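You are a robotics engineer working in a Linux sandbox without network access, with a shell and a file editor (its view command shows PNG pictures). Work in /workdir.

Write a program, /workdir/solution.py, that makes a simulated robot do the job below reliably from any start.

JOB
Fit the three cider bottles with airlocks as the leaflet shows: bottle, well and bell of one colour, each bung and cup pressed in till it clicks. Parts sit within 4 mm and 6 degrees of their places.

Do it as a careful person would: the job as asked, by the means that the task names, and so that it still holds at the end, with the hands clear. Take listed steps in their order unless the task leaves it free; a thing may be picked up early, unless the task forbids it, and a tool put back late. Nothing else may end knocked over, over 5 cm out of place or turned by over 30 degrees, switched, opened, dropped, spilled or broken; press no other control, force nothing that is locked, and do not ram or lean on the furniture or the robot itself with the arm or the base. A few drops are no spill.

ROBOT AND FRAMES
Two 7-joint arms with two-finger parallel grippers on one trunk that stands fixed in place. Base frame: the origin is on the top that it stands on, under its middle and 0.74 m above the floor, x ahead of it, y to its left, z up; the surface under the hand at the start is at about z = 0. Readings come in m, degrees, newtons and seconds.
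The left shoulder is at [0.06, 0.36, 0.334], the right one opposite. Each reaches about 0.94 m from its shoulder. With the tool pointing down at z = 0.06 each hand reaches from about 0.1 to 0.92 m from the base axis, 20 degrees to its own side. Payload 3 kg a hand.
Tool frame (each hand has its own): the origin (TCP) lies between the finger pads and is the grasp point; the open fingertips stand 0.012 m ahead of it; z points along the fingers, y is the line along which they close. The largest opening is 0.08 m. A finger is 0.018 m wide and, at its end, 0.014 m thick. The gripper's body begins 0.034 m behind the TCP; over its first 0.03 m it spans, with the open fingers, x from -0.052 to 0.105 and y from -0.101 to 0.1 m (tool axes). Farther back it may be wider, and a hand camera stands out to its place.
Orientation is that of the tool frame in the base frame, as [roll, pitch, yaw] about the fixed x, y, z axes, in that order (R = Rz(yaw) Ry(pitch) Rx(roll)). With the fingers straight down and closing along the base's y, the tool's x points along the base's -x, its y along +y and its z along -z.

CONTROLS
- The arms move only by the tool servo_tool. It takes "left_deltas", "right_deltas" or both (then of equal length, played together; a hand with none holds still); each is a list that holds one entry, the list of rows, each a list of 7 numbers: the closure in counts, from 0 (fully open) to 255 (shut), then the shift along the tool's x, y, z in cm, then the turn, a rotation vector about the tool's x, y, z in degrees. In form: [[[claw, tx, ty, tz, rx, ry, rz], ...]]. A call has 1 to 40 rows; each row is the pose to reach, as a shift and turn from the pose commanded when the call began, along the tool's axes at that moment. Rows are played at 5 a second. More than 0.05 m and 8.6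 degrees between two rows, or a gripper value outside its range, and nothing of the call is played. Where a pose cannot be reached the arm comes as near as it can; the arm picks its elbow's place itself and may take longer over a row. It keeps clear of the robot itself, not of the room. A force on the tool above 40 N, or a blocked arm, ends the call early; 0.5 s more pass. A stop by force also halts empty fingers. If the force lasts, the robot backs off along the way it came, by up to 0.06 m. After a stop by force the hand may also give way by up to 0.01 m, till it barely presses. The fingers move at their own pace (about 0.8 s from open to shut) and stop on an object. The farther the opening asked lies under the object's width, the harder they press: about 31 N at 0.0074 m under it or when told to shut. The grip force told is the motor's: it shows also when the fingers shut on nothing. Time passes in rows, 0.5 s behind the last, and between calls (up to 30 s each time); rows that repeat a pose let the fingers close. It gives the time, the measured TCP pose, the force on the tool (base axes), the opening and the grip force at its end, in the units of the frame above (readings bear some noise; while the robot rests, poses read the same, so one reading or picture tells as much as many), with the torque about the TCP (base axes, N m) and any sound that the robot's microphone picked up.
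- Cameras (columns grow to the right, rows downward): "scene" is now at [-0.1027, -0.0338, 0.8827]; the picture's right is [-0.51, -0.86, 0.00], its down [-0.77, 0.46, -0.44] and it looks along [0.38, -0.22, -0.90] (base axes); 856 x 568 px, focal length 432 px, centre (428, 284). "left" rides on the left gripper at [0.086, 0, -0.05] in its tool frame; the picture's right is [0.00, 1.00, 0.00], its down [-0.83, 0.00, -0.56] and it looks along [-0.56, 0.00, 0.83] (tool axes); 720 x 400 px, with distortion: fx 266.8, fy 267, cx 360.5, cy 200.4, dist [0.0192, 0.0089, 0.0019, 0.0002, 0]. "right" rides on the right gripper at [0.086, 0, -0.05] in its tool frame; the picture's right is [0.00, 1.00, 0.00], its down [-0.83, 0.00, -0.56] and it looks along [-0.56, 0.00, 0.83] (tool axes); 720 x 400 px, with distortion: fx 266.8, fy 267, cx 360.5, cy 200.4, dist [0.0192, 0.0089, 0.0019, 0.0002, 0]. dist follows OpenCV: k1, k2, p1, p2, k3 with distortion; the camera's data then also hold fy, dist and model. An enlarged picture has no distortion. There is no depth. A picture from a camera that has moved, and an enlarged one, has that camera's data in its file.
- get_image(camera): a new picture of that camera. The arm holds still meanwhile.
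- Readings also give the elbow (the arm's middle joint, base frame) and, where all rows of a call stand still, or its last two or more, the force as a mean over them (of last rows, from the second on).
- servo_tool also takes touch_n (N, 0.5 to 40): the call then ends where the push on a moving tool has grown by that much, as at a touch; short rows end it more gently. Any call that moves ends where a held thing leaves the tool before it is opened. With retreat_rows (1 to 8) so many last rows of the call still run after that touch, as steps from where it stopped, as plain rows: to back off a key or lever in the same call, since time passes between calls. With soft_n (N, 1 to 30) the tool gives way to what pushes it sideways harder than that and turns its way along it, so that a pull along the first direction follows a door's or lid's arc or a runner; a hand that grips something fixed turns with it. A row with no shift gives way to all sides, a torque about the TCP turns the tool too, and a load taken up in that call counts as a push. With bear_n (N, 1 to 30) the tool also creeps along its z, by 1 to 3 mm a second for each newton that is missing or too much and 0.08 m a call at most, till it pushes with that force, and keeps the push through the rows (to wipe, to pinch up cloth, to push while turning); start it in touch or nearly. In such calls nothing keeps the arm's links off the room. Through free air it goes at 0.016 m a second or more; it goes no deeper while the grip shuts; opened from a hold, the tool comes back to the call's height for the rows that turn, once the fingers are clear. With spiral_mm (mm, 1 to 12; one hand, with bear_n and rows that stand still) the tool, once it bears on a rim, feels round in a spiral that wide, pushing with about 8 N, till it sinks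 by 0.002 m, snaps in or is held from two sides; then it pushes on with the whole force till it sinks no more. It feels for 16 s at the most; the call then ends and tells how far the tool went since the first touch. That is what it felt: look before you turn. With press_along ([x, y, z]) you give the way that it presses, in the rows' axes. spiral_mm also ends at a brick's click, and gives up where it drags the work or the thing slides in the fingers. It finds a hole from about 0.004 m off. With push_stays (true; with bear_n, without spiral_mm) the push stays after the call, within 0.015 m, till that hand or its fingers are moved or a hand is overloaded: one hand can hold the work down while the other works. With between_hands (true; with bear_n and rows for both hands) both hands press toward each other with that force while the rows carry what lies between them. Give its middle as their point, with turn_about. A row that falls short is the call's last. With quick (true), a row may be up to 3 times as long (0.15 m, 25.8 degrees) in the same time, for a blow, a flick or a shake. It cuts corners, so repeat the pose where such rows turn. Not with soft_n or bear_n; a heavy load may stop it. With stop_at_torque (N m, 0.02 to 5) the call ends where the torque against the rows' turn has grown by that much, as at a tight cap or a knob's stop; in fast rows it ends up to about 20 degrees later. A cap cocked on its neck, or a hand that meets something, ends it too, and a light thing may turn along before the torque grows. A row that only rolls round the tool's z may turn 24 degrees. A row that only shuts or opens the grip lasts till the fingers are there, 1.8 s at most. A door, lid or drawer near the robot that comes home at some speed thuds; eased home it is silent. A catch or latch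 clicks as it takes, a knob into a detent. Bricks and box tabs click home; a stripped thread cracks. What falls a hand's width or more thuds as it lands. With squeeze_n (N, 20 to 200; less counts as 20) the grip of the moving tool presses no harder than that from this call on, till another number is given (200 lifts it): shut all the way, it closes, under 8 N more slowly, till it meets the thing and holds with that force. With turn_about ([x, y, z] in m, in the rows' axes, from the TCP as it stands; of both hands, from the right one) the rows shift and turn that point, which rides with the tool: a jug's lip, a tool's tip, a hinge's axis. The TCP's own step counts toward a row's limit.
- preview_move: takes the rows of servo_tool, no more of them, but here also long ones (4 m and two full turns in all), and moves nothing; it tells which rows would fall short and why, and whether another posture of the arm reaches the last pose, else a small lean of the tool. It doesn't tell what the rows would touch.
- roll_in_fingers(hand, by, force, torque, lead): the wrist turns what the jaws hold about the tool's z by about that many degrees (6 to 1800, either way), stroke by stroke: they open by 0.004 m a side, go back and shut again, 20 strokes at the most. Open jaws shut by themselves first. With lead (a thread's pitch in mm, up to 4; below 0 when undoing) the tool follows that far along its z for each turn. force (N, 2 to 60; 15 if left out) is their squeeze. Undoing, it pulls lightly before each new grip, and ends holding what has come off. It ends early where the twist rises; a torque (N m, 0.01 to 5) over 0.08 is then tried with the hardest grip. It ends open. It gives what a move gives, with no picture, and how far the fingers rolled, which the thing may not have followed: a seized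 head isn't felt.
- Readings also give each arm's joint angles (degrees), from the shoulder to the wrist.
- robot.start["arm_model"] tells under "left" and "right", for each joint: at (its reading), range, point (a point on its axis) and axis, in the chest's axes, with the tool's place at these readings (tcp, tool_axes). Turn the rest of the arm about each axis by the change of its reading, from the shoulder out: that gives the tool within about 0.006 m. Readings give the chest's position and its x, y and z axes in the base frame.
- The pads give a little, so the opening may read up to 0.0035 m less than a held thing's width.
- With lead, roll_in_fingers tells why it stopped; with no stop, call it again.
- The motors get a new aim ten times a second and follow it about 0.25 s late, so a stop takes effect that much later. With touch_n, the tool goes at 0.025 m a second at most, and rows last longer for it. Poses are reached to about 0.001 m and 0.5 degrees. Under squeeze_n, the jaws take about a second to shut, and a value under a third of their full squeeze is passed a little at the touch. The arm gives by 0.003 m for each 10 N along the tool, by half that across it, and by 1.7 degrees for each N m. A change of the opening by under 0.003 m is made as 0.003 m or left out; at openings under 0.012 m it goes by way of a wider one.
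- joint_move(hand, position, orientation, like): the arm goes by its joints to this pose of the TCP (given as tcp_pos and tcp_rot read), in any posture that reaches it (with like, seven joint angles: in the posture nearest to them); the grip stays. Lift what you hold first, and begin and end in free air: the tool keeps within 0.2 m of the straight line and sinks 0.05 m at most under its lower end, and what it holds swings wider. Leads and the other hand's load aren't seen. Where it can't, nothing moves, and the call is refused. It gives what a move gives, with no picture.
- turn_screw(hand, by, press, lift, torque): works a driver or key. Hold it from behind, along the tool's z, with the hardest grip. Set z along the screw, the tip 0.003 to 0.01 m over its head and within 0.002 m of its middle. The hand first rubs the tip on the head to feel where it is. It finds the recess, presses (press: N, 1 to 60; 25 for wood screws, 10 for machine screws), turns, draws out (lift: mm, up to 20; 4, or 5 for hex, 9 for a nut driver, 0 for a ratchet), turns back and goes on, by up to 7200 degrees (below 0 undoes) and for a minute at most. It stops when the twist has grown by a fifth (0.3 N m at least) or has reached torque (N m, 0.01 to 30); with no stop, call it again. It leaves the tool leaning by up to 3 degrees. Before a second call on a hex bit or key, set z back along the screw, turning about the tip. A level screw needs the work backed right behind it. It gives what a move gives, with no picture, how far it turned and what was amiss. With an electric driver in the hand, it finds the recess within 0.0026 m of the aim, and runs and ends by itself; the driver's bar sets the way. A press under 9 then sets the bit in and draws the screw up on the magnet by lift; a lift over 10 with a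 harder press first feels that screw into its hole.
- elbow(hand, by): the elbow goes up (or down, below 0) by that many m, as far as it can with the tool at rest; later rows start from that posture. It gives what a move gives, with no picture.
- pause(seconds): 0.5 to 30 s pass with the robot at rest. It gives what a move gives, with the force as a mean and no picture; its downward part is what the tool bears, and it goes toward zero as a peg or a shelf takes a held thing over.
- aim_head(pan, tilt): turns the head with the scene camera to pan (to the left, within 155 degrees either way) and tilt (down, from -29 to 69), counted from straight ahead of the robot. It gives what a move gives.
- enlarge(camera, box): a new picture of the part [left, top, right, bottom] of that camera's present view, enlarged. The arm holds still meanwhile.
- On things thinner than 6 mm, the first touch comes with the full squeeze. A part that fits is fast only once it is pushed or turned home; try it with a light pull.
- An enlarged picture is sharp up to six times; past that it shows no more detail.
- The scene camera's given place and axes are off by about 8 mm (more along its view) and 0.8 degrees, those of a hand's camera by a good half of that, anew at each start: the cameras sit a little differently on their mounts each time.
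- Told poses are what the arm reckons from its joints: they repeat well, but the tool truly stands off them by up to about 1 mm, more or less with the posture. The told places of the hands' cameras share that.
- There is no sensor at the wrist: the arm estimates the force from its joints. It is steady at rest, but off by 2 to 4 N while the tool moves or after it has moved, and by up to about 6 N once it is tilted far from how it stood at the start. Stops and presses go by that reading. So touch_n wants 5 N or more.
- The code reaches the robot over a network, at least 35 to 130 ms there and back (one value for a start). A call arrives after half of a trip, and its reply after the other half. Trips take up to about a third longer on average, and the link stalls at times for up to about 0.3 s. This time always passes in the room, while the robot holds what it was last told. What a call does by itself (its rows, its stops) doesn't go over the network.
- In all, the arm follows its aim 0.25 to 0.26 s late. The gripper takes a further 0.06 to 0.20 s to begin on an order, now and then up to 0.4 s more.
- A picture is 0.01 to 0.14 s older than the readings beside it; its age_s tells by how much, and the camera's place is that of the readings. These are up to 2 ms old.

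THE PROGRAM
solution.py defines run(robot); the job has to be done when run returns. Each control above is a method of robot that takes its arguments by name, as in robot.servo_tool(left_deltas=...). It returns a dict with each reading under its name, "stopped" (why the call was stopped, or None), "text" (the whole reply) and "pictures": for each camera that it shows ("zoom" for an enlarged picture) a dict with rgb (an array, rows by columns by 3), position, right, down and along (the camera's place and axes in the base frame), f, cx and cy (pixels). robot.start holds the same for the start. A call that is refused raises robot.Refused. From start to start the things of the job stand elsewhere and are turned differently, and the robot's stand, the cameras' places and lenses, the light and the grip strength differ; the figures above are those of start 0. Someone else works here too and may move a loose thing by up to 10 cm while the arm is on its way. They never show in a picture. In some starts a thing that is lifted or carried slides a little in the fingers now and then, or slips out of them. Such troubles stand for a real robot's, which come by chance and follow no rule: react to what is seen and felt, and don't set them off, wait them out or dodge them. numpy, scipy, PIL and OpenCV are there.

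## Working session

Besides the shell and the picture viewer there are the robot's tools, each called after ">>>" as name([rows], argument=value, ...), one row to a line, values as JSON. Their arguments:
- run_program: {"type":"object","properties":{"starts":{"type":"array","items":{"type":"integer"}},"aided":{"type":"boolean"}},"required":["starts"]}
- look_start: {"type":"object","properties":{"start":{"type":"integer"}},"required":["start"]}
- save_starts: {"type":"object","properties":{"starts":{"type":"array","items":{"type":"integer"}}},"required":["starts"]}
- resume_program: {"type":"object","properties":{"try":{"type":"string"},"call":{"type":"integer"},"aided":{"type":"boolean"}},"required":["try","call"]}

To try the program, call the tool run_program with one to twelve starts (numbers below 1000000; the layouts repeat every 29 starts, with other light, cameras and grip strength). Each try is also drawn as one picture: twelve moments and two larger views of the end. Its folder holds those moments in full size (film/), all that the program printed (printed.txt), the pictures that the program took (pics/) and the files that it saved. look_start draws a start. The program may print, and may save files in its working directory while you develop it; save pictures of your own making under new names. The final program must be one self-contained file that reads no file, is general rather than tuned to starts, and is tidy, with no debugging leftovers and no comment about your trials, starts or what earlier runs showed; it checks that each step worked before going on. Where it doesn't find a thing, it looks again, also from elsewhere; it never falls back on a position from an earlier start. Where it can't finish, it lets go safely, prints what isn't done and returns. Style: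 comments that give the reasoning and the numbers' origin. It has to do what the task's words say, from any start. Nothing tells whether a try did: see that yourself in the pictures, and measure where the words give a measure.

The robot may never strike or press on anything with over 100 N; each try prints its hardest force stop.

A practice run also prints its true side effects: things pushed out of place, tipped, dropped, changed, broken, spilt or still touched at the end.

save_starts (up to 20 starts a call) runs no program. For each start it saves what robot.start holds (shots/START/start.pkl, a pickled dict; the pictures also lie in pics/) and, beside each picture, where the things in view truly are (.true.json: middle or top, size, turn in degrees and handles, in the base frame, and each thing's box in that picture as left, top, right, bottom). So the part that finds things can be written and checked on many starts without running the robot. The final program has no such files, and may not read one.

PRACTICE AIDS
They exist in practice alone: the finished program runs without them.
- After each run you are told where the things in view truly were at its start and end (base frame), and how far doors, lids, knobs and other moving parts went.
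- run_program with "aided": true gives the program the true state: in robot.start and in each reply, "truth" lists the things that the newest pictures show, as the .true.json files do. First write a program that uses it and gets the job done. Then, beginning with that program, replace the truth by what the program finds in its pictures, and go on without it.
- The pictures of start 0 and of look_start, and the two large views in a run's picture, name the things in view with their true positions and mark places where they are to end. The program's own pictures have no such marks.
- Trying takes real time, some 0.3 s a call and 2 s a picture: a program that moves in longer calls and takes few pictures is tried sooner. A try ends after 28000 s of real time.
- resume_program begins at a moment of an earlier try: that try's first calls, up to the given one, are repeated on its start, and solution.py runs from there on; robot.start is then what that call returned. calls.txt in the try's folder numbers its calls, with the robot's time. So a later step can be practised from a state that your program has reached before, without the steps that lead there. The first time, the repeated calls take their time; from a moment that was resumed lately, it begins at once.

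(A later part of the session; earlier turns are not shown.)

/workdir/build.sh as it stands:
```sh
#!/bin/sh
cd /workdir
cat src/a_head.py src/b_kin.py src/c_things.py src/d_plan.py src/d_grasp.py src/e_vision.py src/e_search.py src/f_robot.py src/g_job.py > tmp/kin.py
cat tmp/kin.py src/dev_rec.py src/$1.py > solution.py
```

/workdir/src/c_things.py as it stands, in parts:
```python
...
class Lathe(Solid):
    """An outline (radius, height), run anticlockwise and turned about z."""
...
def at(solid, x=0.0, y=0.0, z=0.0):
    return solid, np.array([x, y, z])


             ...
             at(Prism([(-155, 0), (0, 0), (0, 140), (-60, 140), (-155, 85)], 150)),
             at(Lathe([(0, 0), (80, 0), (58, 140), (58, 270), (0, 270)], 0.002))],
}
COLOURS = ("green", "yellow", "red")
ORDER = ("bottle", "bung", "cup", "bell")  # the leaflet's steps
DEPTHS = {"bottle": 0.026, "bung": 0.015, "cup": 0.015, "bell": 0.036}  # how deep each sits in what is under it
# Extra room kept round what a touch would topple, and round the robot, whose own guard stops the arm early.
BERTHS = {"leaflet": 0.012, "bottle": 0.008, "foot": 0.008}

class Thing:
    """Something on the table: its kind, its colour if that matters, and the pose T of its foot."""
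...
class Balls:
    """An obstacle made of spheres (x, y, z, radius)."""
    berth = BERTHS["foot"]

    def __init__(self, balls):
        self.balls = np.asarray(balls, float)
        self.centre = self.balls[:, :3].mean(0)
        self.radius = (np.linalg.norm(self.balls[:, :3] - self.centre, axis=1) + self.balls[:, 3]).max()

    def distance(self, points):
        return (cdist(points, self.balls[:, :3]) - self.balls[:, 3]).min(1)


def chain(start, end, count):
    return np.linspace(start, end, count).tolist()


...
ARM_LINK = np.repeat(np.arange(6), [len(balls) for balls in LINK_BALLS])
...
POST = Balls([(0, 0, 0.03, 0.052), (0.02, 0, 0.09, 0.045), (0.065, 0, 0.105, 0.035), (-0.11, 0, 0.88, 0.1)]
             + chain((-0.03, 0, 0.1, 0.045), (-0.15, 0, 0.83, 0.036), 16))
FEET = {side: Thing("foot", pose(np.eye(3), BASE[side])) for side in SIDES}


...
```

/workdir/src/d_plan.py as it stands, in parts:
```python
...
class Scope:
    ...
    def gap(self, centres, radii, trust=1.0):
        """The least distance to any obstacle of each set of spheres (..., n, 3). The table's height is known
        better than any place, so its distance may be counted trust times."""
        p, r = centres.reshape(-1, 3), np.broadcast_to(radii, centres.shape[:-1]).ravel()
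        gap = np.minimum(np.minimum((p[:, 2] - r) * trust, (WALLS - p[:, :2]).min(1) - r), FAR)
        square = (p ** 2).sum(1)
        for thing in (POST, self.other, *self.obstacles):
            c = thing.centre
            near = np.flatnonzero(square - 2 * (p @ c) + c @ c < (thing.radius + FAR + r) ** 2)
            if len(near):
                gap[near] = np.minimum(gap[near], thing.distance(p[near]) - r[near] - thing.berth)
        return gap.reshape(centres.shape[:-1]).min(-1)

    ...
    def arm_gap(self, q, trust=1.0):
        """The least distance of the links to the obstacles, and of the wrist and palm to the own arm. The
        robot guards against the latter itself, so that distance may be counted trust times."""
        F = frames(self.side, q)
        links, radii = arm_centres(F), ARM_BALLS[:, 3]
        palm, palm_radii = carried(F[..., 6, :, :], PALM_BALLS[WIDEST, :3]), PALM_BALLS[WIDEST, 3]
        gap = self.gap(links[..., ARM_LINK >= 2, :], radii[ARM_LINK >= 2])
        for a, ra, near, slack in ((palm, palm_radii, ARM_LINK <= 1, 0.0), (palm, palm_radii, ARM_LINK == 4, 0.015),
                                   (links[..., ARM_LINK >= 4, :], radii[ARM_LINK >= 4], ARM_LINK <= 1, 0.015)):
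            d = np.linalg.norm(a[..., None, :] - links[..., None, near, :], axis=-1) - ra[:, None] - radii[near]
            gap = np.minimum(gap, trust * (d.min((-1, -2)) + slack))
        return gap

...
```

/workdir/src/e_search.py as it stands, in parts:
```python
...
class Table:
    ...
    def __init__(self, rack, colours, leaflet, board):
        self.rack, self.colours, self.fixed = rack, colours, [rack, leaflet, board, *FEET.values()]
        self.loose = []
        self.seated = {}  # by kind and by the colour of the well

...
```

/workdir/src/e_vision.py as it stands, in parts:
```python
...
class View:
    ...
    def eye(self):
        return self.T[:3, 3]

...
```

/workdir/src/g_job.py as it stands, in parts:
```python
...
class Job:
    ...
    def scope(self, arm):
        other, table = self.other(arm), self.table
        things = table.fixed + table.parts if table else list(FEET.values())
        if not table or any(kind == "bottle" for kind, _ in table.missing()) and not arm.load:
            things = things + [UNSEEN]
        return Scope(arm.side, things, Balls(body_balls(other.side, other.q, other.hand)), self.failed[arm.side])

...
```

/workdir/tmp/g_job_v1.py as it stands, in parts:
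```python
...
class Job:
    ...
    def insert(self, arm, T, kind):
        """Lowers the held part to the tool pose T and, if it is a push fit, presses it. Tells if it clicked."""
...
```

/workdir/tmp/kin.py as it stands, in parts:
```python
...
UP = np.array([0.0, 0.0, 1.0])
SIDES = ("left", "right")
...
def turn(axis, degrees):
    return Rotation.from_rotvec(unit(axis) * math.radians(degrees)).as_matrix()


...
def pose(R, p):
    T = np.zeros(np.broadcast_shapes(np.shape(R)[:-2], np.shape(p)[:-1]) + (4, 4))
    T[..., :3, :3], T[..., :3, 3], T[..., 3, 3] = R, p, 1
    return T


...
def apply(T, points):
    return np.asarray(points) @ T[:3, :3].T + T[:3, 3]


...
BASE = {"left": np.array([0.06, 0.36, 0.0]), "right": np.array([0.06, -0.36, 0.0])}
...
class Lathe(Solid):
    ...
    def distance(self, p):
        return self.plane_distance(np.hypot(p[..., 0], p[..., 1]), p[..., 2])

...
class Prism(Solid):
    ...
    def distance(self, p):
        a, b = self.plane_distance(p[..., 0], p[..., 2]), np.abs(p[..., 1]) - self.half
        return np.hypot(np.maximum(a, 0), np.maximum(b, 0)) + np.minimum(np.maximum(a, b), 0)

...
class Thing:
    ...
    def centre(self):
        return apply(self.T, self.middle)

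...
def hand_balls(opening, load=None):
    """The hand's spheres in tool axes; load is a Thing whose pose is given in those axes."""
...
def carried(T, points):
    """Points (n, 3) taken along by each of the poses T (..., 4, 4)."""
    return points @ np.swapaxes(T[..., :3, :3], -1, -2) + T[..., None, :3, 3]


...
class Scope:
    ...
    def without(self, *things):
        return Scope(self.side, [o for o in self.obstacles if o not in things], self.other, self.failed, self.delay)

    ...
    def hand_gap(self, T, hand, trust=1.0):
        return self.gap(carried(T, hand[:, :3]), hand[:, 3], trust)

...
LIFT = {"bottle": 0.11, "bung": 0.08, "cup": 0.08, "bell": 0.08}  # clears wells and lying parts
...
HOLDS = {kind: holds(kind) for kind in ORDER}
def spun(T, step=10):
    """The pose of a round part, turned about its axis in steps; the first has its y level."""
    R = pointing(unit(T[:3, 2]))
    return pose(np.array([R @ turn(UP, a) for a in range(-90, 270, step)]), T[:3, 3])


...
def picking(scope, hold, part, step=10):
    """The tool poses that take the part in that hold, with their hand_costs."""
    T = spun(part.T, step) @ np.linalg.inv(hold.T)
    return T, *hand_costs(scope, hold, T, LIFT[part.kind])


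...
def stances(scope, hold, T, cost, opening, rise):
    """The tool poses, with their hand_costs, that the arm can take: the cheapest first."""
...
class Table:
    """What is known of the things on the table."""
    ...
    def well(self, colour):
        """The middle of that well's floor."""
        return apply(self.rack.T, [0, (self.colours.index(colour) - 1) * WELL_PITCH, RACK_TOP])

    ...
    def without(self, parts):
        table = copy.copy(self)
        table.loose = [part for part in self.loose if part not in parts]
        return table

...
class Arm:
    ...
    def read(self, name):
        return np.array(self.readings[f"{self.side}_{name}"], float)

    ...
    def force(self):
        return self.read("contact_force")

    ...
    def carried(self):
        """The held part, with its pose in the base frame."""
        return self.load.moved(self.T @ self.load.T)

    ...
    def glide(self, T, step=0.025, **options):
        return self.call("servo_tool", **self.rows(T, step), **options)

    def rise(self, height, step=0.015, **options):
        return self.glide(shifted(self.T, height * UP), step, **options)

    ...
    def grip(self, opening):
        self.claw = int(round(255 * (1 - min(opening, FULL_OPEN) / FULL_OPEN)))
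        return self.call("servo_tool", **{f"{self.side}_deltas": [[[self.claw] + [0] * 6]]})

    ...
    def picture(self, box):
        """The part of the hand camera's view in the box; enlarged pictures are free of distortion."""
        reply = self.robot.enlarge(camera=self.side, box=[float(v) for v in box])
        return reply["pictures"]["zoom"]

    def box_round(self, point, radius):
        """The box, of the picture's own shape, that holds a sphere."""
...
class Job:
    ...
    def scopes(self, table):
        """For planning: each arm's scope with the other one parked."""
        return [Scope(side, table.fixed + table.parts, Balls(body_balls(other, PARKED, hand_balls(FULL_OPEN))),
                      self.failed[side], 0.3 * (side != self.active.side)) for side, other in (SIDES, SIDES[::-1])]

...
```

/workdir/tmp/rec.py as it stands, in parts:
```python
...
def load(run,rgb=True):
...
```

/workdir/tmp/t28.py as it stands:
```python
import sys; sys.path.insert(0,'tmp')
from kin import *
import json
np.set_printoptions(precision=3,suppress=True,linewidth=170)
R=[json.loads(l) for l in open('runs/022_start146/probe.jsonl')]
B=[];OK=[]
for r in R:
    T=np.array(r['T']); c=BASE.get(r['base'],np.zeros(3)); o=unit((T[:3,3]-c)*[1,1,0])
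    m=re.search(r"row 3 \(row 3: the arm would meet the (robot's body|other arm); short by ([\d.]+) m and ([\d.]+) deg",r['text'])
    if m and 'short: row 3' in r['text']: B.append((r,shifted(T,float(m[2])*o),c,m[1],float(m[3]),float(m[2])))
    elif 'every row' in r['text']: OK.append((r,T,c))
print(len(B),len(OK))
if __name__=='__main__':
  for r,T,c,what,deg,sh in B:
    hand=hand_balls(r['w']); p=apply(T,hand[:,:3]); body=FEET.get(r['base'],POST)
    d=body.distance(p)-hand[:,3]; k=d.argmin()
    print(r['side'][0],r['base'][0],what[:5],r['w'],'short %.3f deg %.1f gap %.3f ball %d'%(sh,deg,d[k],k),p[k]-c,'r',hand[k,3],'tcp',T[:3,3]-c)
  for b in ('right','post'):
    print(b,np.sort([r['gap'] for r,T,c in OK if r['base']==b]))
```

```bash
cd /workdir; export OMP_NUM_THREADS=1 OPENBLAS_NUM_THREADS=1; python - <<'E'
import re
p='src/c_things.py'; s=open(p).read()
s=s.replace('''             at(Lathe([(0, 0), (80, 0), (58, 140), (58, 270), (0, 270)], 0.002))],
''','''             at(Lathe([(0, 0), (80, 0), (58, 140), (58, 270), (0, 270)], 0.002))],
    # The room round an arm's foot that the robot keeps both arms out of, as preview_move tells it.
    "guard": [at(Lathe([(0, 0), (105, 0), (105, 150), (96, 175), (96, 270), (0, 270)], 0.001))],
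''')
s=s.replace('''# Extra room kept round what a touch would topple, and round the robot, whose own guard stops the arm early.
BERTHS = {"leaflet": 0.012, "bottle": 0.008, "foot": 0.008}''','''BERTHS = {"leaflet": 0.008, "bottle": 0.008}  # extra room kept round what a touch would topple
GUARD = 0.025  # the robot stops this far short of its own links''')
s=s.replace('''    """An obstacle made of spheres (x, y, z, radius)."""
    berth = BERTHS["foot"]

    def __init__(self, balls):
        self.balls = np.asarray(balls, float)
''','''    """An obstacle made of spheres (x, y, z, radius)."""

    def __init__(self, balls, berth=GUARD):
        self.balls, self.berth = np.asarray(balls, float), berth
''')
s=s.replace('''             + chain((-0.03, 0, 0.1, 0.045), (-0.15, 0, 0.83, 0.036), 16))
FEET = {side: Thing("foot", pose(np.eye(3), BASE[side])) for side in SIDES}
''','''             + chain((-0.03, 0, 0.1, 0.045), (-0.15, 0, 0.83, 0.036), 16), 0.008)
FEET, GUARDS = ([Thing(kind, pose(np.eye(3), BASE[side])) for side in SIDES] for kind in ("foot", "guard"))
''')
open(p,'w').write(s)
p='src/d_plan.py'; s=open(p).read()
s=s.replace("for thing in (POST, self.other, *self.obstacles):","for thing in (POST, *GUARDS, self.other, *self.obstacles):")
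s=s.replace("((palm, palm_radii, ARM_LINK <= 1, 0.0), (palm, palm_radii, ARM_LINK == 4, 0.015),\n                                   (links[..., ARM_LINK >= 4, :], radii[ARM_LINK >= 4], ARM_LINK <= 1, 0.015))","((palm, palm_radii, ARM_LINK <= 1, -0.015), (palm, palm_radii, ARM_LINK == 4, 0.015),\n                                   (links[..., ARM_LINK >= 4, :], radii[ARM_LINK >= 4], ARM_LINK <= 1, -0.005))")
open(p,'w').write(s)
for p in ('src/e_search.py','src/g_job.py','src/e_vision.py'):
    s=open(p).read(); s=s.replace('*FEET.values()','*FEET').replace('list(FEET.values())','FEET'); open(p,'w').write(s)
E
grep -n FEET src/[a-g]*.py; ./build.sh dev_main; (python tmp/t21.py 0 8 > tmp/o1.txt &  python tmp/t21.py 8 16 > tmp/o2.txt; wait); cat tmp/o1.txt tmp/o2.txt
```

```text
src/c_things.py:227:FEET, GUARDS = ([Thing(kind, pose(np.eye(3), BASE[side])) for side in SIDES] for kind in ("foot", "guard"))
src/e_search.py:255:        self.rack, self.colours, self.fixed = rack, colours, [rack, leaflet, board, *FEET]
src/g_job.py:30:        things = table.fixed + table.parts if table else FEET
116 16s  bel>ASIDE(t0>0):r1.1(45,54) bel>ASIDE(t1>0):l2.1(-30,54) bot:l0.4(0,156) bot:l1.0(-15,156) bot:l1.0(-15,156) bun:r0.8(15,26) bun:r0.7(30,26) bun:r0.9(45,26) cup:r1.1(60,52) cup:r4.3(-60,75) bel:r0.7(-15,52) bel:r1.1(-30,54) bel:r1.0(30,54)
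117 34s  bel>ASIDE(t0>0):l1.2(30,54) cup>ASIDE(t89>89):l2.5(105,52) bot:l0.7(0,156) bot:r0.9(-15,156) bot:l1.1(45,156) bun:r0.7(15,26) bun:r1.8(-30,26) !!no way is found to take a bung [([0.176, -0.336, 0.016], 0)]
118 27s  bel>ASIDE(t128>92):l2.5(-105,11) bun>ASIDE(t179>109):l4.0(-135,1) cup>ASIDE(t90>89):l3.5(-90,12) bot:l0.4(15,156) bot:l0.9(45,156) bot:l1.3(45,156) bun:l0.8(15,26) bun:l1.0(30,26) bun:l2.4(-90,26) cup:l1.4(-60,52) cup:l1.7(-90,52) cup:l3.6(75,46) bel:l0.4(15,52) bel:r0.8(-15,52) bel:l1.7(90,52)
119 25s  bun>ASIDE(t179>109):r4.3(-135,1) bot:l0.6(15,156) bot:l1.0(-30,156) bot:l1.0(-30,156) bun:l0.9(0,26) bun:l1.7(30,26) bun:l2.4(90,26) cup:l1.7(60,59) cup:r3.5(-90,66) cup:l4.8(-90,45) bel:l0.6(0,52) bel:l0.9(15,52) bel:l1.3(-45,54)
120 35s  bun>ASIDE(t32>90):l4.2(-45,26) cup>ASIDE(t90>89):l6.2(75,13) cup>ASIDE(t89>89):l5.1(75,39) bot:l0.3(0,156) bot:l0.4(0,156) bot:r1.6(-30,156) bun:r2.6(90,26) bun:l3.5(60,26) !!no way is found to take a bung [([0.196, -0.339, 0.013], 78)]
121 23s  bun>ASIDE(t0>0):l9.8(0,37) cup>ASIDE(t89>90):r5.1(135,12) bot:r0.5(15,156) bot:l0.9(-15,156) bot:l0.9(-15,156) bun:r0.8(15,26) bun:r1.2(30,26) bun:r2.7(45,26) cup:r1.0(-60,52) cup:r1.4(60,52) cup:r2.3(90,45) bel:r0.6(-15,52) bel:r1.0(-30,54) bel:r0.8(30,54)
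122 24s  bel>ASIDE(t0>0):l2.3(-30,54) bun>ASIDE(t0>0):r4.3(30,26) bot:r0.8(15,156) bot:r0.7(30,156) bot:r1.1(-30,156) bun:r0.6(0,26) bun:r0.5(15,26) bun:r0.7(30,26) cup:r1.3(-45,52) cup:r3.4(-60,68) cup:r4.5(-75,39) bel:r0.7(0,52) bel:r0.5(15,52) bel>ASIDE(t77>92):r5.1(120,11) bel:r1.7(-90,52)
124 44s  cup>ASIDE(t89>89):l1.4(-75,45) bot:l0.5(15,156) bot:l0.5(0,156) bot:r1.1(-15,156) bun:r0.8(-15,27) bun:l0.9(15,26) bun:r0.9(30,26) cup:r1.5(75,52) cup>ASIDE(t89>89):r3.7(120,9) cup:r1.8(90,52) !!no way is found to take a cup [([0.179, -0.27, 0.019], 90)]
126 16s  bel>ASIDE(t0>0):l1.3(30,54) bot:l0.7(-15,156) bot:l0.3(0,156) bot:r1.1(-30,156) bun:r0.9(-30,26) bun:l2.6(0,26) !!no way is found to take a bung [([0.14, -0.263, 0.016], 0)]
128 38s  bun>ASIDE(t0>0):l2.4(30,26) bot:r0.7(0,156) bot:l0.7(0,156) bot:r1.2(-15,156) bun:l0.7(0,26) bun:r1.5(30,26) bun:r4.1(60,32) cup:r1.9(-45,59) cup:l2.4(-60,66) cup:r4.0(-75,67) bel:r0.5(15,52) bel:r0.4(0,52) bel:r1.1(-30,54)
132 27s  bel>ASIDE(t179>92):l3.5(-120,11) bun>ASIDE(t0>0):l1.1(30,26) bot:l0.7(0,156) bot:l0.7(-15,156) bot:r1.0(-15,156) bun:r0.9(30,26) bun:r0.9(30,26) bun:l1.1(30,26) cup:r3.7(-75,53) cup:r4.2(-60,68) cup:l5.3(90,38) bel:l1.0(0,52) bel:l2.0(75,52) bel:r4.3(-75,52)
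139 33s  bun>ASIDE(t176>109):l5.0(-135,1) bot:r0.9(-15,156) bot:l1.1(45,156) bot:l1.3(45,156) bun:l0.9(15,26) bun:l1.0(15,26) bun:l2.2(105,27) cup:r1.2(-45,52) cup:l1.9(105,45) !!no way is found to take a cup [([0.214, -0.322, 0.019], 90)]
140 30s  bun>ASIDE(t176>109):r6.8(-135,1) bot:r0.5(0,156) bot:l0.7(0,156) bot:l0.8(15,156) bun:r0.8(0,26) bun:r2.5(-75,27) bun:r4.5(45,30) cup:r1.1(-45,52) cup:r4.2(-45,56) cup:r5.5(-90,52) bel:r0.6(15,52) bel:r0.7(30,54) bel:r1.0(15,52)
142 34s  bel>ASIDE(t127>92):l2.2(135,11) cup>ASIDE(t90>89):l2.2(105,52) bot:l0.4(0,156) bot:l0.8(-30,156) bot:l1.2(-45,156) bun:l0.9(30,26) bun:l3.5(-30,30) bun:r3.6(90,26) cup:r2.7(75,46) cup:l1.8(90,52) cup:r3.5(-60,68) bel:r0.6(-15,52) bel:r0.4(0,52) bel:l2.1(-75,52)
143 49s  cup>ASIDE(t89>89):l2.4(-75,12) bot:l0.6(0,156) bot:l0.4(0,156) bot:r1.1(30,156) bun:r0.8(-15,27) bun:l0.9(15,26) bun>ASIDE(t179>109):r3.6(-135,1) bun:r3.6(105,25) cup:l1.7(-60,52) cup:l1.6(75,52) !!no way is found to take a cup [([0.185, -0.472, 0.019], 90)]
144 24s  cup>ASIDE(t90>89):r1.8(-75,12) bot:l0.7(15,156) bot:l0.8(30,156) bot:l0.9(45,156) bun:l0.8(15,26) bun:l1.1(30,26) bun:r1.6(30,26) cup:r1.2(-75,52) cup:r1.3(-75,52) cup:l5.2(-90,38) bel:l0.7(15,52) bel:r0.9(-15,52) bel:l1.3(30,54)
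```

```bash
cd /workdir; export OMP_NUM_THREADS=1 OPENBLAS_NUM_THREADS=1; cat > tmp/t32.py <<'E'
import sys,time,pickle; sys.path.insert(0,'/workdir/tmp')
import kin as K, numpy as np, rec
from kin import *
np.set_printoptions(precision=3,suppress=True,linewidth=170)
def slant(h): return round(np.degrees(np.arctan2(h.T[0,2],-h.T[2,2])))
def height(h): return round(1000*K.apply(np.linalg.inv(h.T),K.PAD*K.UP)[2])
class J(K.Job):
    def __init__(s,t): s.table=t; s.failed={x:[] for x in K.SIDES}; s.passed=[]; s.line=''; s.active=type('A',(),{'side':'right'})
def table(n):
    run=[r for r in rec.RUNS if r.endswith(str(n))][0]
    P=[K.Thing(*a) for a in pickle.load(open(f'/workdir/tmp/things_{run}.pkl','rb'))]
    t=K.Table(P[0],('red','yellow','green'),P[1],P[2]); t.loose=P[3:]; return t
def why(j,t,part):
    out=[]
    for hold in HOLDS[part.kind]:
        sc=[s.without(part) for s in j.scopes(t)]
        T,c,o=picking(sc[0],hold,part)
        if np.isfinite(c).any(): out.append((slant(hold),height(hold),int(np.isfinite(c).sum()),round(c.min(),1),[round(x[0].cost,1) if x else None for x in (stances(s,hold,T,c,o,LIFT[part.kind]) for s in sc)]))
    return out
if __name__=='__main__':
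  for n,kind,at_ in ((117,'bung',(.176,-.336)),(126,'bung',(.14,-.263)),(120,'bung',(.196,-.339))):
    t=table(n); j=J(t); part=min([p for p in t.loose if p.kind==kind],key=lambda p:np.linalg.norm(p.centre[:2]-at_))
    print(n,'rack',t.rack.centre,part.centre,part.axis,[(p.kind,p.centre) for p in t.loose if p is not part and np.linalg.norm(p.centre-part.centre)<.13])
    print(' all',why(j,t,part)[:8])
    t2=t.without([p for p in t.loose if p is not part]); print(' alone',why(j,t2,part)[:8])
    t2.fixed=t2.fixed[1:]; print(' no rack',why(j,t2,part)[:8])
E
python tmp/t32.py
```

```text
117 rack [0.271 0.051 0.021] [ 0.176 -0.336  0.016] [ 0. -0.  1.] [('cup', array([ 0.165, -0.266,  0.019]))]
 all []
 alone []
 no rack []
126 rack [ 0.269 -0.     0.021] [ 0.14  -0.263  0.016] [-0.  0.  1.] []
 all []
 alone [(60, 26, 1, np.float64(2.5), [np.float64(4.4), np.float64(3.7)]), (60, 29, 2, np.float64(1.3), [np.float64(3.1), np.float64(2.3)]), (60, 30, 1, np.float64(2.5), [np.float64(4.2), np.float64(3.5)]), (60, 32, 2, np.float64(1.3), [np.float64(2.9), np.float64(2.1)]), (60, 25, 2, np.float64(2.5), [np.float64(4.5), np.float64(3.8)])]
 no rack [(60, 26, 1, np.float64(2.5), [np.float64(3.4), np.float64(3.1)]), (60, 29, 2, np.float64(1.3), [np.float64(2.2), np.float64(1.7)]), (60, 30, 1, np.float64(2.5), [np.float64(3.4), np.float64(3.0)]), (60, 32, 2, np.float64(1.3), [np.float64(2.2), np.float64(1.7)]), (60, 25, 2, np.float64(2.5), [np.float64(3.5), np.float64(2.9)])]
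120 rack [ 0.271 -0.1    0.021] [ 0.196 -0.339  0.013] [-0.819 -0.537  0.2  ] [('bung', array([ 0.221, -0.341,  0.025])), ('cup', array([ 0.298, -0.298,  0.019])), ('cup', array([ 0.18 , -0.249,  0.017]))]
 all []
 alone [(-105, 25, 1, np.float64(1.7), [np.float64(2.5), None]), (-105, 21, 2, np.float64(1.8), [np.float64(2.4), None]), (-90, 5, 1, np.float64(2.8), [None, None])]
 no rack [(-105, 25, 1, np.float64(1.7), [np.float64(2.5), None]), (-105, 21, 2, np.float64(1.8), [np.float64(2.4), None]), (-105, 4, 1, np.float64(3.0), [np.float64(3.5), None]), (-90, 5, 1, np.float64(2.8), [None, None])]
```

```bash
cd /workdir; export OMP_NUM_THREADS=1 OPENBLAS_NUM_THREADS=1; cat > tmp/t33.py <<'E'
from t32 import *
t=table(117); j=J(t); part=min([p for p in t.loose if p.kind=='bung'],key=lambda p:np.linalg.norm(p.centre[:2]-(.176,-.336)))
t2=t.without(t.loose); sc=j.scopes(t2)[0]
for hold in HOLDS['bung']:
    if -1<slant(hold)<80 and height(hold)>20:
        T=spun(part.T,2)@np.linalg.inv(hold.T); hb=hand_balls(hold.width+.007)
        P=carried(T,hb[:,:3]); d=(GUARDS[1].distance(P.reshape(-1,3)).reshape(P.shape[:2])-hb[:,3]); k=d.min(1).argmax()
        print(slant(hold),height(hold),'guard %.4f ball %d'%(d[k].min(),d[k].argmin()),'all %.4f'%sc.hand_gap(T,hb,2).max(),end=' | ')
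E
python tmp/t33.py
```

```text
0 26 guard -0.0360 ball 18 all -0.0360 | 15 26 guard -0.0380 ball 9 all -0.0380 | 30 26 guard -0.0310 ball 20 all -0.0310 | 45 26 guard -0.0210 ball 20 all -0.0210 | 60 26 guard 0.0010 ball 20 all -0.0090 | 75 27 guard 0.0050 ball 35 all -0.0240 | 45 30 guard -0.0190 ball 20 all -0.0190 | 60 29 guard 0.0040 ball 20 all -0.0060 | 75 28 guard 0.0100 ball 35 all -0.0214 | 0 30 guard -0.0360 ball 18 all -0.0360 | 15 30 guard -0.0380 ball 9 all -0.0380 | 30 30 guard -0.0310 ball 20 all -0.0310 | 45 30 guard -0.0210 ball 20 all -0.0210 | 60 30 guard 0.0010 ball 20 all -0.0050 | 75 30 guard 0.0050 ball 35 all -0.0170 | 45 34 guard -0.0190 ball 20 all -0.0190 | 60 32 guard 0.0040 ball 20 all -0.0030 | 75 31 guard 0.0100 ball 35 all -0.0150 | 0 22 guard -0.0360 ball 18 all -0.0360 | 15 22 guard -0.0380 ball 9 all -0.0380 | 30 22 guard -0.0310 ball 20 all -0.0310 | 45 22 guard -0.0210 ball 20 all -0.0210 | 60 22 guard 0.0010 ball 20 all -0.0130 | 75 23 guard 0.0050 ball 35 all -0.0320 | 45 26 guard -0.0190 ball 20 all -0.0190 | 60 25 guard 0.0040 ball 20 all -0.0100 | 75 24 guard 0.0100 ball 35 all -0.0294 | 0 37 guard -0.0360 ball 18 all -0.0360 | 
```

```bash
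cd /workdir; export OMP_NUM_THREADS=1 OPENBLAS_NUM_THREADS=1; sed -i 's/-1<slant(hold)<80/-50<slant(hold)<0/' tmp/t33.py; python tmp/t33.py; python - <<'E'
import sys; sys.path.insert(0,'/workdir/tmp')
from t28 import *
# which stops involve only the camera / wrist / box / palm end: true boundary by ball
import collections
D=collections.defaultdict(list)
for r,T,c,what,deg,sh in B:
    if r['base']!='right' or 'other' in what: continue
    h=hand_balls(r['w']); P=apply(T,h[:,:3]); d=GUARDS[1].distance(P)-h[:,3]; k=int(d.argmin()); D[min(k,23)].append(round(d[k]*1000))
print()
for k in sorted(D): print(k,hand_balls(.08)[k],sorted(D[k]))
E
```

```text
-45 26 guard 0.0040 ball 23 all -0.0305 | -30 26 guard -0.0070 ball 16 all -0.0070 | -15 27 guard -0.0230 ball 18 all -0.0230 | -45 30 guard 0.0070 ball 23 all -0.0235 | -45 30 guard 0.0040 ball 23 all -0.0236 | -30 30 guard -0.0070 ball 16 all -0.0070 | -15 30 guard -0.0230 ball 18 all -0.0230 | -45 34 guard 0.0070 ball 23 all -0.0165 | -45 23 guard 0.0040 ball 23 all -0.0385 | -30 22 guard -0.0070 ball 16 all -0.0070 | -15 22 guard -0.0230 ball 18 all -0.0230 | -45 26 guard 0.0070 ball 23 all -0.0315 | 123 146

0 [ 0.    -0.085 -0.053  0.02 ] [-14, -9, -8, -7, -5, -4, -4, -3, -3, -2, -1, -1, 0, 0, 1, 1, 1, 1, 1, 2, 2, 3, 3, 14]
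8 [ 0.     0.085 -0.053  0.02 ] [-4, -3, -2, 0]
9 [ 0.    -0.075 -0.08   0.029] [1, 1, 2]
13 [ 0.     0.075 -0.08   0.029] [-2, 1, 1, 1, 2, 3]
14 [ 0.     0.    -0.135  0.048] [-5, 1]
16 [-0.043 -0.008 -0.052  0.011] [-2, -2, 1, 1, 2, 31, 47]
18 [-0.043  0.008 -0.052  0.011] [1, 2, 2]
20 [ 0.091  0.    -0.066  0.026] [-30, -17, -13, -12, -11, -11, -10, -10, -10, -9, -8, -8, -8, -8, -7, -7, -7, -7, -6, -5, -4, -1, 3, 4]
23 [-0.006  0.043  0.009  0.003] [-17, -13, -10, -9, -6, -5, -2, -2, -1, -1, -1, -1, -1, -1, 1, 1, 1, 1, 1, 1, 1, 1, 1, 1, 2, 2, 2, 2, 3, 44]
```

```bash
cd /workdir; ls runs | tail -12; grep -n -B14 -A3 "did not close" runs/021_start150/printed.txt | cut -c1-210 | head -50; grep -n -B8 -A8 "spiral\|feels\|felt" runs/021_start151/printed.txt | cut -c1-260 | tail -42
```

```text
018_start143
018_start144
019_start146
020_start146
020_start147
021_start146
021_start147
021_start148
021_start149
021_start150
021_start151
022_start146
1-[54] t=50 survey [('green bottle', [0.165, 0.044, 0.084], 0), ('yellow bottle', [0.409, 0.005, 0.084], 0), ('red bottle', [0.428, 0.134, 0.084], 0), ('green bell', [0.433, -0.466, 0.028], 0), ('yellow bell', 
2-[54] MOVE bung at [ 0.257 -0.246  0.032] tilt 0 -> [0.29  0.259 0.04 ] left cost 9.3 slant 0 h 37.0 cpu 36
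3-[71] t=101 relocate bung err [-0.1  0.5  0. ] tilt 0.0/0 sup 0.81
4-[74] t=104 relocate bung err [0.  0.1 0.1] tilt 0.0/0 sup 0.79
5-[74] t=104 relocate bung err [-0.   0.4  0.2] tilt 0.0/0 sup 0.81
6-[77] t=107 relocate bung err [-0.1 -0.3  0.2] tilt 0.0/0 sup 0.68
7-[77] t=107 relocate bung err [0.  0.2 0.3] tilt 0.0/0 sup 0.73
8-Trying anew: the bung has slipped from the fingers.
9-[97] MOVE cup at [ 0.174 -0.457  0.019] tilt 90 -> [0.316 0.269 0.022] right cost 5.8 slant -105 h 12.0 cpu 43
10-[109] t=155 relocate cup err [ 0.2 -2.5 -0.2] tilt 90.0/90 sup 0.60
11-[112] t=157 relocate cup err [-0.3 -4.2  1. ] tilt 89.9/90 sup 0.60
12-[112] t=157 relocate cup err [ 0.2 -2.7  0. ] tilt 89.9/90 sup 0.60
13-[116] t=160 relocate cup err [ 0.3 -2.4 -0.1] tilt 90.0/90 sup 0.59
14-[116] t=160 relocate cup err [ 0.2 -2.6  0.1] tilt 90.0/90 sup 0.59
15:Trying anew: the fingers did not close on the cup as they should.
16-Trying anew: no way is found to take the bung out of the rack.
17-Trying anew: no way is found to take the bung out of the rack.
18-Trying anew: no way is found to take the bung out of the rack.
```

```bash
cd /workdir; export OMP_NUM_THREADS=1 OPENBLAS_NUM_THREADS=1; python - <<'E'
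import pickle,numpy as np
def load(r):
    L=[];f=open(f'runs/{r}/log.pkl','rb')
    while 1:
        try:L.append(pickle.load(f))
        except EOFError:return L
L=load('021_start150')
for i in list(range(76,82))+list(range(115,120)):
    n,k,r=L[i]
    if isinstance(r,dict) and 'left_tcp_pos' in r:
        s='left' if i<100 else 'right'
        print(i,n,r[s+'_tcp_pos'],r[s+'_gripper_width'],r[s+'_grip_force'],r[s+'_contact_force'])
E
grep -n "enter\|press" runs/021_start151/printed.txt runs/021_start149/printed.txt runs/021_start147/printed.txt runs/021_start148/printed.txt| grep enter | cut -c6-170; grep -h "servo_tool" runs/021_start151/printed.txt | grep -v TOUCH | cut -c1-250 | head
```

```text
76 servo_tool [0.2562, -0.2453, 0.0553] 0.0488 0.1 [-0.8, 1.2, 0.3]
78 servo_tool [0.2488, -0.2428, 0.0556] 0.03 37.1 [-17.2, 13.2, 4.5]
79 servo_tool [0.2558, -0.2446, 0.1356] 0.0 26.0 [-0.3, 1.3, -1.5]
80 joint_move [0.3591, -0.1901, 0.189] 0.0 26.6 [-0.2, 1.5, -1.0]
81 joint_move [0.4461, -0.1134, 0.2431] 0.0 26.4 [-2.0, 0.7, -1.2]
115 servo_tool [0.1678, -0.4847, 0.0216] 0.0356 0.1 [0.0, 0.6, -0.1]
117 servo_tool [0.1677, -0.4848, 0.0215] 0.0076 36.4 [-0.4, -0.2, 1.3]
118 servo_tool [0.1677, -0.4848, 0.0215] 0.0296 0.0 [-0.3, -0.2, 1.3]
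119 servo_tool [0.1486, -0.5042, 0.1077] 0.0296 0.0 [-0.2, 0.2, -1.1]
021_start151/printed.txt:51:[244] t=322 enter True short [ 4.9 -1.2  0.9] F [ 0.1 -0.8 -4.3]
021_start151/printed.txt:64:[286] t=366 enter True short [0.7 0.5 0.6] F [-1.5 -1.  -3.1]
021_start151/printed.txt:79:[340] t=424 enter True short [ 0.7  0.1 -0.6] F [ 0.1 -1.5 -5.1]
021_start151/printed.txt:92:[371] t=455 enter True short [-0.1  0.9  5.7] F [-0.8 -0.8 -2.1]
021_start151/printed.txt:107:[409] t=492 enter True short [0.3 0.4 6.7] F [ 0.8  0.2 -3.9]
021_start151/printed.txt:122:[447] t=528 enter True short [0.4 0.4 5.7] F [ 0.  -0.9 -6.4]
021_start151/printed.txt:137:[487] t=570 enter True short [-0.5  0.2  1.4] F [-0.4 -0.8 -0.2]
021_start151/printed.txt:152:[525] t=613 enter True short [-0.1 -0.3 -0.3] F [-2.   1.   1.1]
021_start151/printed.txt:174:[605] t=703 enter True short [-0.1 -0.2  1.2] F [-0.1 -0.8 -1.4]
021_start151/printed.txt:188:[640] t=738 enter True short [-0.2  0.1 -0.5] F [-2.  -2.5  5.8]
021_start151/printed.txt:202:[675] t=790 enter True short [ 4.3 -2.1 -0.2] F [-1.8  0.3 11.4]
021_start151/printed.txt:225:[752] t=874 enter True short [ 0.3  2.1 -1.8] F [-2.1 -1.7  1.6]
021_start149/printed.txt:60:[306] t=402 enter True short [1.2 0.  0.9] F [-1.3  0.  -3.8]
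021_start149/printed.txt:73:[338] t=435 enter True short [ 0.5 -0.5  0.2] F [ 0.2  0.5 -3.7]
021_start149/printed.txt:89:[386] t=505 enter True short [-2.3 -3.2  0.8] F [1.7 1.3 0.2]
021_start149/printed.txt:105:[437] t=574 enter True short [3.2 2.4 7.7] F [-2.9  0.5 -2.8]
021_start149/printed.txt:126:[503] t=647 enter True short [0.5 0.7 7. ] F [ 2.4 -0.1 -0.3]
021_start147/printed.txt:61:[258] t=326 enter True short [ 0.4 -0.4  0.9] F [-0.7 -0.6 -3.1]
021_start147/printed.txt:76:[292] t=373 enter False short [ 5.1 -2.5  5.7] F [-1.1 -0.8 -3. ]
021_start147/printed.txt:83:[303] t=399 enter False short [-2.  -4.9  5.7] F [ 3.3  0.9 -4. ]
021_start147/printed.txt:90:[314] t=425 enter False short [ 4.4 -2.6  6.6] F [-0.9 -0.7 -4.6]
021_start147/printed.txt:106:[353] t=465 enter True short [ 0.2  0.3 -0.1] F [ 0.1 -1.5 -4.1]
021_start147/printed.txt:118:[388] t=501 enter True short [ 0.2 -0.3 -2.9] F [-0.6 -1.  -3.9]
021_start147/printed.txt:131:[418] t=532 enter True short [0.1 0.3 7.1] F [-1.6 -0.2 -2.2]
021_start147/printed.txt:146:[454] t=567 enter True short [ 0.1 -0.   5.9] F [-0.8 -1.3 -4.3]
021_start147/printed.txt:161:[496] t=609 enter True short [-0.4  0.2  4.8] F [-1.5  0.1 -1.7]
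021_start147/printed.txt:176:[538] t=655 enter True short [ 0.2 -0.1  0.8] F [-1.9 -2.   3.9]
021_start147/printed.txt:191:[581] t=700 enter True short [0.7 0.4 3.7] F [-1.7 -0.1  2.3]
021_start147/printed.txt:206:[618] t=738 enter True short [-0.1 -0.7  2.9] F [-0.2 -3.2  2.7]
021_start147/printed.txt:220:[651] t=770 enter True short [-0.2 -0.8 -1.2] F [-1.3  0.8  5.1]
021_start147/printed.txt:232:[691] t=815 enter True short [-0.5  0.1  0.2] F [ 0.8 -0.4  7.7]
021_start147/printed.txt:246:[736] t=866 enter True short [ 0.3  0.6 -1.5] F [-0.3 -0.6  5.6]
021_start148/printed.txt:32:[168] t=208 enter True short [ 0.7 -0.   0.6] F [ 0.1  1.4 -3.9]
021_start148/printed.txt:45:[198] t=238 enter True short [0.1 0.1 0.4] F [ 1.   0.  -3.2]
021_start148/printed.txt:58:[229] t=268 enter True short [-0.1 -0.2  0.8] F [ 1.1 -0.1 -3.9]
021_start148/printed.txt:71:[260] t=302 enter True short [ 0.4 -0.4  6.3] F [-0.7  0.7 -2.6]
021_start148/printed.txt:86:[297] t=339 enter True short [-0.2  0.2  6.8] F [ 0.8  0.2 -4.3]
021_start148/printed.txt:101:[339] t=379 enter True short [-0.  -0.   6.8] F [ 2.4  1.  -1.8]
021_start148/printed.txt:116:[378] t=421 enter True short [ 0.4 -0.4  2.4] F [ 1.1  1.9 -4.4]
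021_start148/printed.txt:129:[412] t=459 enter True short [0.2 0.1 3.6] F [ 0.  -0.5  1.6]
021_start148/printed.txt:144:[453] t=500 enter True short [0.1 0.5 1.1] F [1.  1.  3.2]
021_start148/printed.txt:158:[488] t=534 enter True short [ 0.2 -0.3  0.2] F [0.2 1.8 6.6]
021_start148/printed.txt:171:[519] t=566 enter True short [0.5 0.1 0.3] F [1.4 0.  1.8]
021_start148/printed.txt:184:[550] t=599 enter True short [0.2 0.1 0. ] F [1.4 1.4 2.3]
[243] servo_tool ['the right tool went since the first touch: [0.0049, -0.0023, 0.0005]']
[323] servo_tool ['right hand out of reach, approached as far as the arm can: row 8 (row 8: the arm would meet the other arm; short by 0.011 m and 0.0 degrees)']
[376] servo_tool ['heard: snap']
[413] servo_tool ['heard: snap']
[451] servo_tool ['heard: snap']
[489] servo_tool ['heard: snap']
[527] servo_tool ['heard: snap']
[607] servo_tool ['heard: snap']
[674] servo_tool ['the right tool went since the first touch: [0.0043, -0.0032, -0.0012]']
[751] servo_tool ['the right tool went since the first touch: [0.0003, 0.0018, -0.0065]', 'stopped in row 2 (right hand): it sank and bears again, or is held from two sides']
```

```bash
cd /workdir; sed -n 62,106p runs/021_start147/printed.txt | cut -c1-170; sed -n 192,203p runs/021_start151/printed.txt | cut -c1-170
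```

```text
[261] t=329 proud bottle red 0.0 sup 0.69 err [-1.4  1.3  0. ] tilt 0.0/0
[261] MOVE green bottle at [0.296 0.675 0.084] tilt 0 -> green left cost 0.9 slant 45 h 156.0 cpu 70
[268] t=337 relocate green bottle err [ 0.5  1.  -0.4] tilt 0.0/0 sup 0.66
[271] t=338 relocate green bottle err [-0.5  0.8 -0.5] tilt 0.0/0 sup 0.73
[271] t=338 relocate green bottle err [ 0.1  1.3 -0.8] tilt 0.0/0 sup 0.68
[274] t=341 relocate green bottle err [ 2.  -1.3 -0.6] tilt 0.1/0 sup 0.69
[274] t=341 relocate green bottle err [ 1.7 -1.9 -0.7] tilt 0.0/0 sup 0.71
[279] t=345 held sup 0.63/0.72 slant 45 h 152.2 w 0.0280 err [ 0.3 -0.1  3.9] tilt 0.6/0
[284] t=350 held sup 0.72/0.72 slant 45 h 152.2 w 0.0276 err [ 0.6 -1.   4.3] tilt 0.5/0
[287] t=351 held sup 0.67/0.67 slant 46 h 152.1 w 0.0276 err [ 0.8 -0.7  5.1] tilt 0.4/0
[289] t=352 line_up None
[290] servo_tool ['stopped in row 11 (left hand): TOUCH']
[291] servo_tool ['the left tool went since the first touch: [0.0052, -0.0014, 0.0005]']
[292] servo_tool ['stopped in row 2 (left hand): TOUCH']
[292] t=373 enter False short [ 5.1 -2.5  5.7] F [-1.1 -0.8 -3. ]
[295] t=376 held sup 0.73/0.73 slant 45 h 152.1 w 0.0276 err [ 0.8 -0.4  5.4] tilt 0.7/2
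[298] t=377 held sup 0.69/0.69 slant 45 h 152.2 w 0.0276 err [ 0.8 -0.3  5.4] tilt 0.1/1
[300] t=378 line_up None
[301] servo_tool ['stopped in row 11 (left hand): TOUCH']
[302] servo_tool ['the left tool went since the first touch: [-0.0022, -0.0046, 0.0005]']
[303] servo_tool ['stopped in row 2 (left hand): TOUCH']
[303] t=399 enter False short [-2.  -4.9  5.7] F [ 3.3  0.9 -4. ]
[306] t=401 held sup 0.69/0.69 slant 46 h 152.8 w 0.0276 err [ 0.  -0.5  6.4] tilt 1.3/1
[309] t=403 held sup 0.68/0.68 slant 47 h 152.8 w 0.0276 err [ 0.5 -0.8  6.4] tilt 0.2/1
[311] t=404 line_up None
[312] servo_tool ['stopped in row 11 (left hand): TOUCH']
[313] servo_tool ['the left tool went since the first touch: [0.0044, -0.002, 0.0004]']
[314] servo_tool ['stopped in row 2 (left hand): TOUCH']
[314] t=425 enter False short [ 4.4 -2.6  6.6] F [-0.9 -0.7 -4.6]
[320] t=431 held sup 0.77/0.77 slant 46 h 153.0 w 0.0276 err [ 1.3 -0.4  5.9] tilt 0.9/2
[323] servo_tool ['stopped in row 5 (left hand): TOUCH']
[326] t=437 relocate green bottle err [-0.1  0.2  0.2] tilt 0.0/0 sup 0.73
Trying anew: the green bottle does not find its hole.
[326] MOVE green bottle at [0.345 0.519 0.084] tilt 0 -> green left cost 1.1 slant -45 h 156.0 cpu 73
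[334] t=448 relocate green bottle err [ 4.1  2.2 -0. ] tilt 0.0/0 sup 0.62
[337] t=449 relocate green bottle err [ 3.6  1.7 -0.3] tilt 0.0/0 sup 0.65
[337] t=449 relocate green bottle err [ 3.8  1.9 -0.4] tilt 0.0/0 sup 0.63
[340] t=452 relocate green bottle err [ 3.2  1.6 -0.8] tilt 0.0/0 sup 0.68
[340] t=452 relocate green bottle err [ 3.5  1.6 -0.9] tilt 0.1/0 sup 0.68
[343] t=455 held sup 0.64/0.64 slant -44 h 156.9 w 0.0284 err [ 3.   1.1 -0.9] tilt 1.2/0
[347] t=459 held sup 0.64/0.64 slant -43 h 156.8 w 0.0282 err [ 3.6  0.7 -1.2] tilt 0.1/1
[350] t=461 held sup 0.65/0.65 slant -43 h 156.7 w 0.0282 err [ 3.2  0.4 -1. ] tilt 0.3/1
[352] t=462 line_up None
[353] servo_tool ['stopped in row 12 (left hand): TOUCH']
[353] t=465 enter True short [ 0.2  0.3 -0.1] F [ 0.1 -1.5 -4.1]
[654] t=753 relocate green bell err [ 1.3 -1.8 -0.2] tilt 0.0/0 sup 0.70
[654] t=753 relocate green bell err [ 1.4 -1.5 -0.2] tilt 0.0/0 sup 0.69
[657] t=755 relocate green bell err [ 1.  -1.1 -0.2] tilt 0.1/0 sup 0.67
[657] t=755 relocate green bell err [ 1.2 -1.4 -0.3] tilt 0.1/0 sup 0.68
[660] t=758 held sup 0.65/0.68 slant 14 h 51.6 w 0.0166 err [ 1.4 -0.5 -0.4] tilt 0.8/1
[667] t=766 held sup 0.63/0.66 slant 14 h 51.4 w 0.0166 err [ 1.6 -1.2 -0.3] tilt 0.2/1
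[670] t=767 held sup 0.62/0.65 slant 14 h 51.5 w 0.0166 err [ 0.8 -0.6 -0.4] tilt 0.4/1
[672] t=768 line_up base err [ 1.5 -1.6 -0.2] tilt 0.1/0
[673] servo_tool ['stopped in row 15 (right hand): TOUCH']
[674] servo_tool ['the right tool went since the first touch: [0.0043, -0.0032, -0.0012]']
[675] t=790 enter True short [ 4.3 -2.1 -0.2] F [-1.8  0.3 11.4]
[678] t=794 proud bell green -0.6 sup 0.69 err [ 1.5 -1.3 -0.6] tilt 0.3/0
```

```bash
cd /workdir; export OMP_NUM_THREADS=1 OPENBLAS_NUM_THREADS=1; python - <<'E'
import sys; sys.path.insert(0,'tmp')
from t32 import *
t=table(121); print(t.rack.T, [t.well(c) for c in t.colours]); print([(str(p),p.centre) for p in t.loose if np.linalg.norm(p.centre-[.26,-.25,0])<.2], t.fixed[2].centre)
E
sed -n 72,80p runs/021_start150/calls.txt | cut -c1-150; python - <<'E'
import pickle
f=open('/workdir/runs/021_start150/log.pkl','rb')
for i in range(78):
    n,k,r=pickle.load(f)
    if i==76: print(r['left_tcp_rot'])
    if i==77: print([t for t in r['truth'] if 'bung' in t['name']])
E
```

```text
[[ 1.     0.002 -0.     0.27 ]
 [-0.002  1.    -0.    -0.25 ]
 [ 0.     0.     1.     0.   ]
 [ 0.     0.     0.     1.   ]] [array([ 0.27 , -0.35 ,  0.016]), array([ 0.27 , -0.25 ,  0.016]), array([ 0.27 , -0.15 ,  0.016])]
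[('bung', array([ 0.256, -0.245,  0.032])), ('bung', array([ 0.349, -0.364,  0.014]))] [ 0.355 -0.604  0.015]
72 102.0 s preview_move
73 104.1 s servo_tool
74 104.2 s enlarge
75 104.6 s preview_move
76 106.8 s servo_tool
77 106.9 s enlarge
78 112.8 s servo_tool
79 114.6 s servo_tool
80 116.4 s joint_move
[-180.0, 0.0, 70.0]
[{'name': 'rubber bung', 'centre': [0.35, -0.365, 0.013], 'size': [0.031, 0.031, 0.032], 'yaw': 71.0, 'tilt': 65, 'foot_top_z': [-0.012, 0.039]}, {'name': 'rubber bung', 'centre': [0.257, -0.245, 0.032], 'size': [0.031, 0.031, 0.032], 'yaw': 41.0, 'tilt': 0, 'foot_top_z': [0.016, 0.048]}, {'name': 'rubber bung', 'centre': [0.43, -0.366, 0.016], 'size': [0.031, 0.031, 0.032], 'yaw': 166.0, 'tilt': 0, 'foot_top_z': [0.0, 0.032]}]
```

```bash
cd /workdir; cat > src/p11.py <<'E'


def run(robot):
    arm = Arm(robot, 'left', dict(robot.start)); arm.claw = 100
    T0 = arm.T
    def to(x, y, z): arm.glide(pose(T0[:3, :3], [x, y, z]), 0.015)
    def touch(name, x, y, z):
        to(*arm.T[:2, 3], 0.08); to(x, y, 0.08); to(x, y, z + 0.012 + 0.008)
        rest = arm.force[2]; out = []
        for k in range(14):
            arm.rise(-0.001); out.append((round(arm.T[2, 3] * 1000, 1), round(float(arm.force[2] - rest), 1)))
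            if arm.force[2] - rest > 12: break
        print(name, [(float(a), b) for a, b in out[-7:]])
    to(*T0[:2, 3], 0.08); arm.grip(0)
    touch('table', 0.35, -0.2, 0); touch('rack', 0.309, -0.2, 0.016); touch('rim', 0.27 + 0.036, -0.15, 0.042); touch('rim2', 0.27 + 0.036, -0.25, 0.042)
    touch('bung', 0.256, -0.245, 0.048)
    to(*arm.T[:2, 3], 0.08); arm.grip(0.045); touch('open on table', 0.35, -0.2, 0)
E
./build.sh p11
```

```text
(no output)
```

>>> resume_program(try="021_start150", call=76)

```text
start 150: the program ran to its end; ended at 185 s after 86 calls; force stops 1, the hardest at 40 N; side effects: none; picture: runs/023_start150/film.png
truly, at the start (base frame, m): green cider bottle middle [0.165, 0.045, 0.084], turned 23.0 degrees; green airlock bell middle [0.432, -0.464, 0.028], turned 89.0 degrees; yellow cider bottle middle [0.409, 0.005, 0.084], turned 179.0 degrees; yellow airlock bell middle [0.294, -0.513, 0.043], turned -7.0 degrees; red cider bottle middle [0.429, 0.134, 0.084], turned 31.0 degrees; red airlock bell middle [0.466, -0.668, 0.043], turned -38.0 degrees; rubber bung middle [0.35, -0.365, 0.013], turned 71.0 degrees; rubber bung middle [0.257, -0.245, 0.032], turned 41.0 degrees; airlock cup middle [0.461, -0.54, 0.034], turned 63.0 degrees; rubber bung middle [0.43, -0.366, 0.016], turned 166.0 degrees; leaflet middle [0.62, -0.197, 0.133], turned -80.0 degrees; airlock board middle [0.357, -0.605, 0.016], turned -84.0 degrees
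truly, at the end (base frame, m): green cider bottle middle [0.165, 0.045, 0.084], turned 23.0 degrees; green airlock bell middle [0.432, -0.464, 0.028], turned 89.0 degrees; yellow cider bottle middle [0.409, 0.005, 0.084], turned 179.0 degrees; yellow airlock bell middle [0.294, -0.513, 0.043], turned -7.0 degrees; red cider bottle middle [0.429, 0.134, 0.084], turned 31.0 degrees; red airlock bell middle [0.466, -0.668, 0.043], turned -38.0 degrees; rubber bung middle [0.35, -0.365, 0.013], turned 71.0 degrees; airlock cup middle [0.152, -0.634, 0.019], turned 125.0 degrees; rubber bung middle [0.257, -0.245, 0.032], turned 41.0 degrees; airlock cup middle [0.461, -0.54, 0.034], turned 63.0 degrees; rubber bung middle [0.43, -0.366, 0.016], turned 166.0 degrees; airlock cup middle [0.173, -0.455, 0.019], turned -100.0 degrees; leaflet middle [0.62, -0.197, 0.133], turned -80.0 degrees; airlock board middle [0.357, -0.605, 0.016], turned -84.0 degrees
table [(12.6, 0.3), (12.5, 2.5), (12.5, 4.9), (12.5, 7.0), (12.5, 9.2), (12.5, 11.8), (12.5, 13.9)]
rack [(29.1, 1.2), (28.6, 2.5), (28.6, 3.6), (28.6, 6.0), (28.6, 8.4), (28.6, 10.8), (28.6, 13.1)]
rim [(58.4, -1.2), (58.4, 1.1), (58.4, 3.7), (58.4, 6.0), (58.4, 8.4), (58.4, 10.8), (58.4, 13.1)]
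rim2 [(58.7, 1.3), (58.7, 2.9), (58.7, 4.8), (58.7, 7.3), (58.7, 9.3), (58.7, 11.3), (58.7, 13.6)]
bung [(60.6, 0.6), (60.5, 2.8), (59.6, 5.5), (59.2, 7.0), (59.0, 7.1), (57.9, 2.9), (57.6, 12.8)]
open on table [(28.4, 2.1), (28.4, 4.2), (28.3, 6.4), (28.3, 8.8), (28.2, 10.9), (28.2, 13.2)]
```

```bash
cd /workdir; cat > src/p11.py <<'E'


def run(robot):
    arm = Arm(robot, 'left', dict(robot.start)); arm.claw = 100
    R = turn([0, 1, 0], 180)
    def to(x, y, z, R=R): arm.glide(pose(R, [x, y, z]), 0.015)
    def touch(x, y):
        to(x, y, 0.062)
        for k in range(4):
            if arm.rise(-0.012, 0.003, touch_n=6)['stopped']: break
        r = (round((arm.T[0, 3] - 0.27) * 1000, 1), round(arm.T[2, 3] * 1000 - 12.5, 1), arm.force.tolist())
        to(x, y, 0.062); print(*r)
    to(*arm.T[:2, 3], 0.09, arm.T[:3, :3]); arm.grip(0); to(0.27, -0.15, 0.09)
    for r in (17, 19, 21, 23, 25, 27, 43, 45, 47, 49, 51, -19, -21, -23, -25, -45, -47, -49):
        touch(0.27 + r / 1000, -0.15)
    to(0.27, -0.15, 0.09)
    to(0.30, -0.1, 0.09, turn(UP, 90) @ turn([0, 1, 0], 165))
    arm.grip(0.08); arm.picture(arm.box_round(np.array([0.27, -0.25, 0.04]), 0.05))
E
./build.sh p11
```

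```text
(no output)
```

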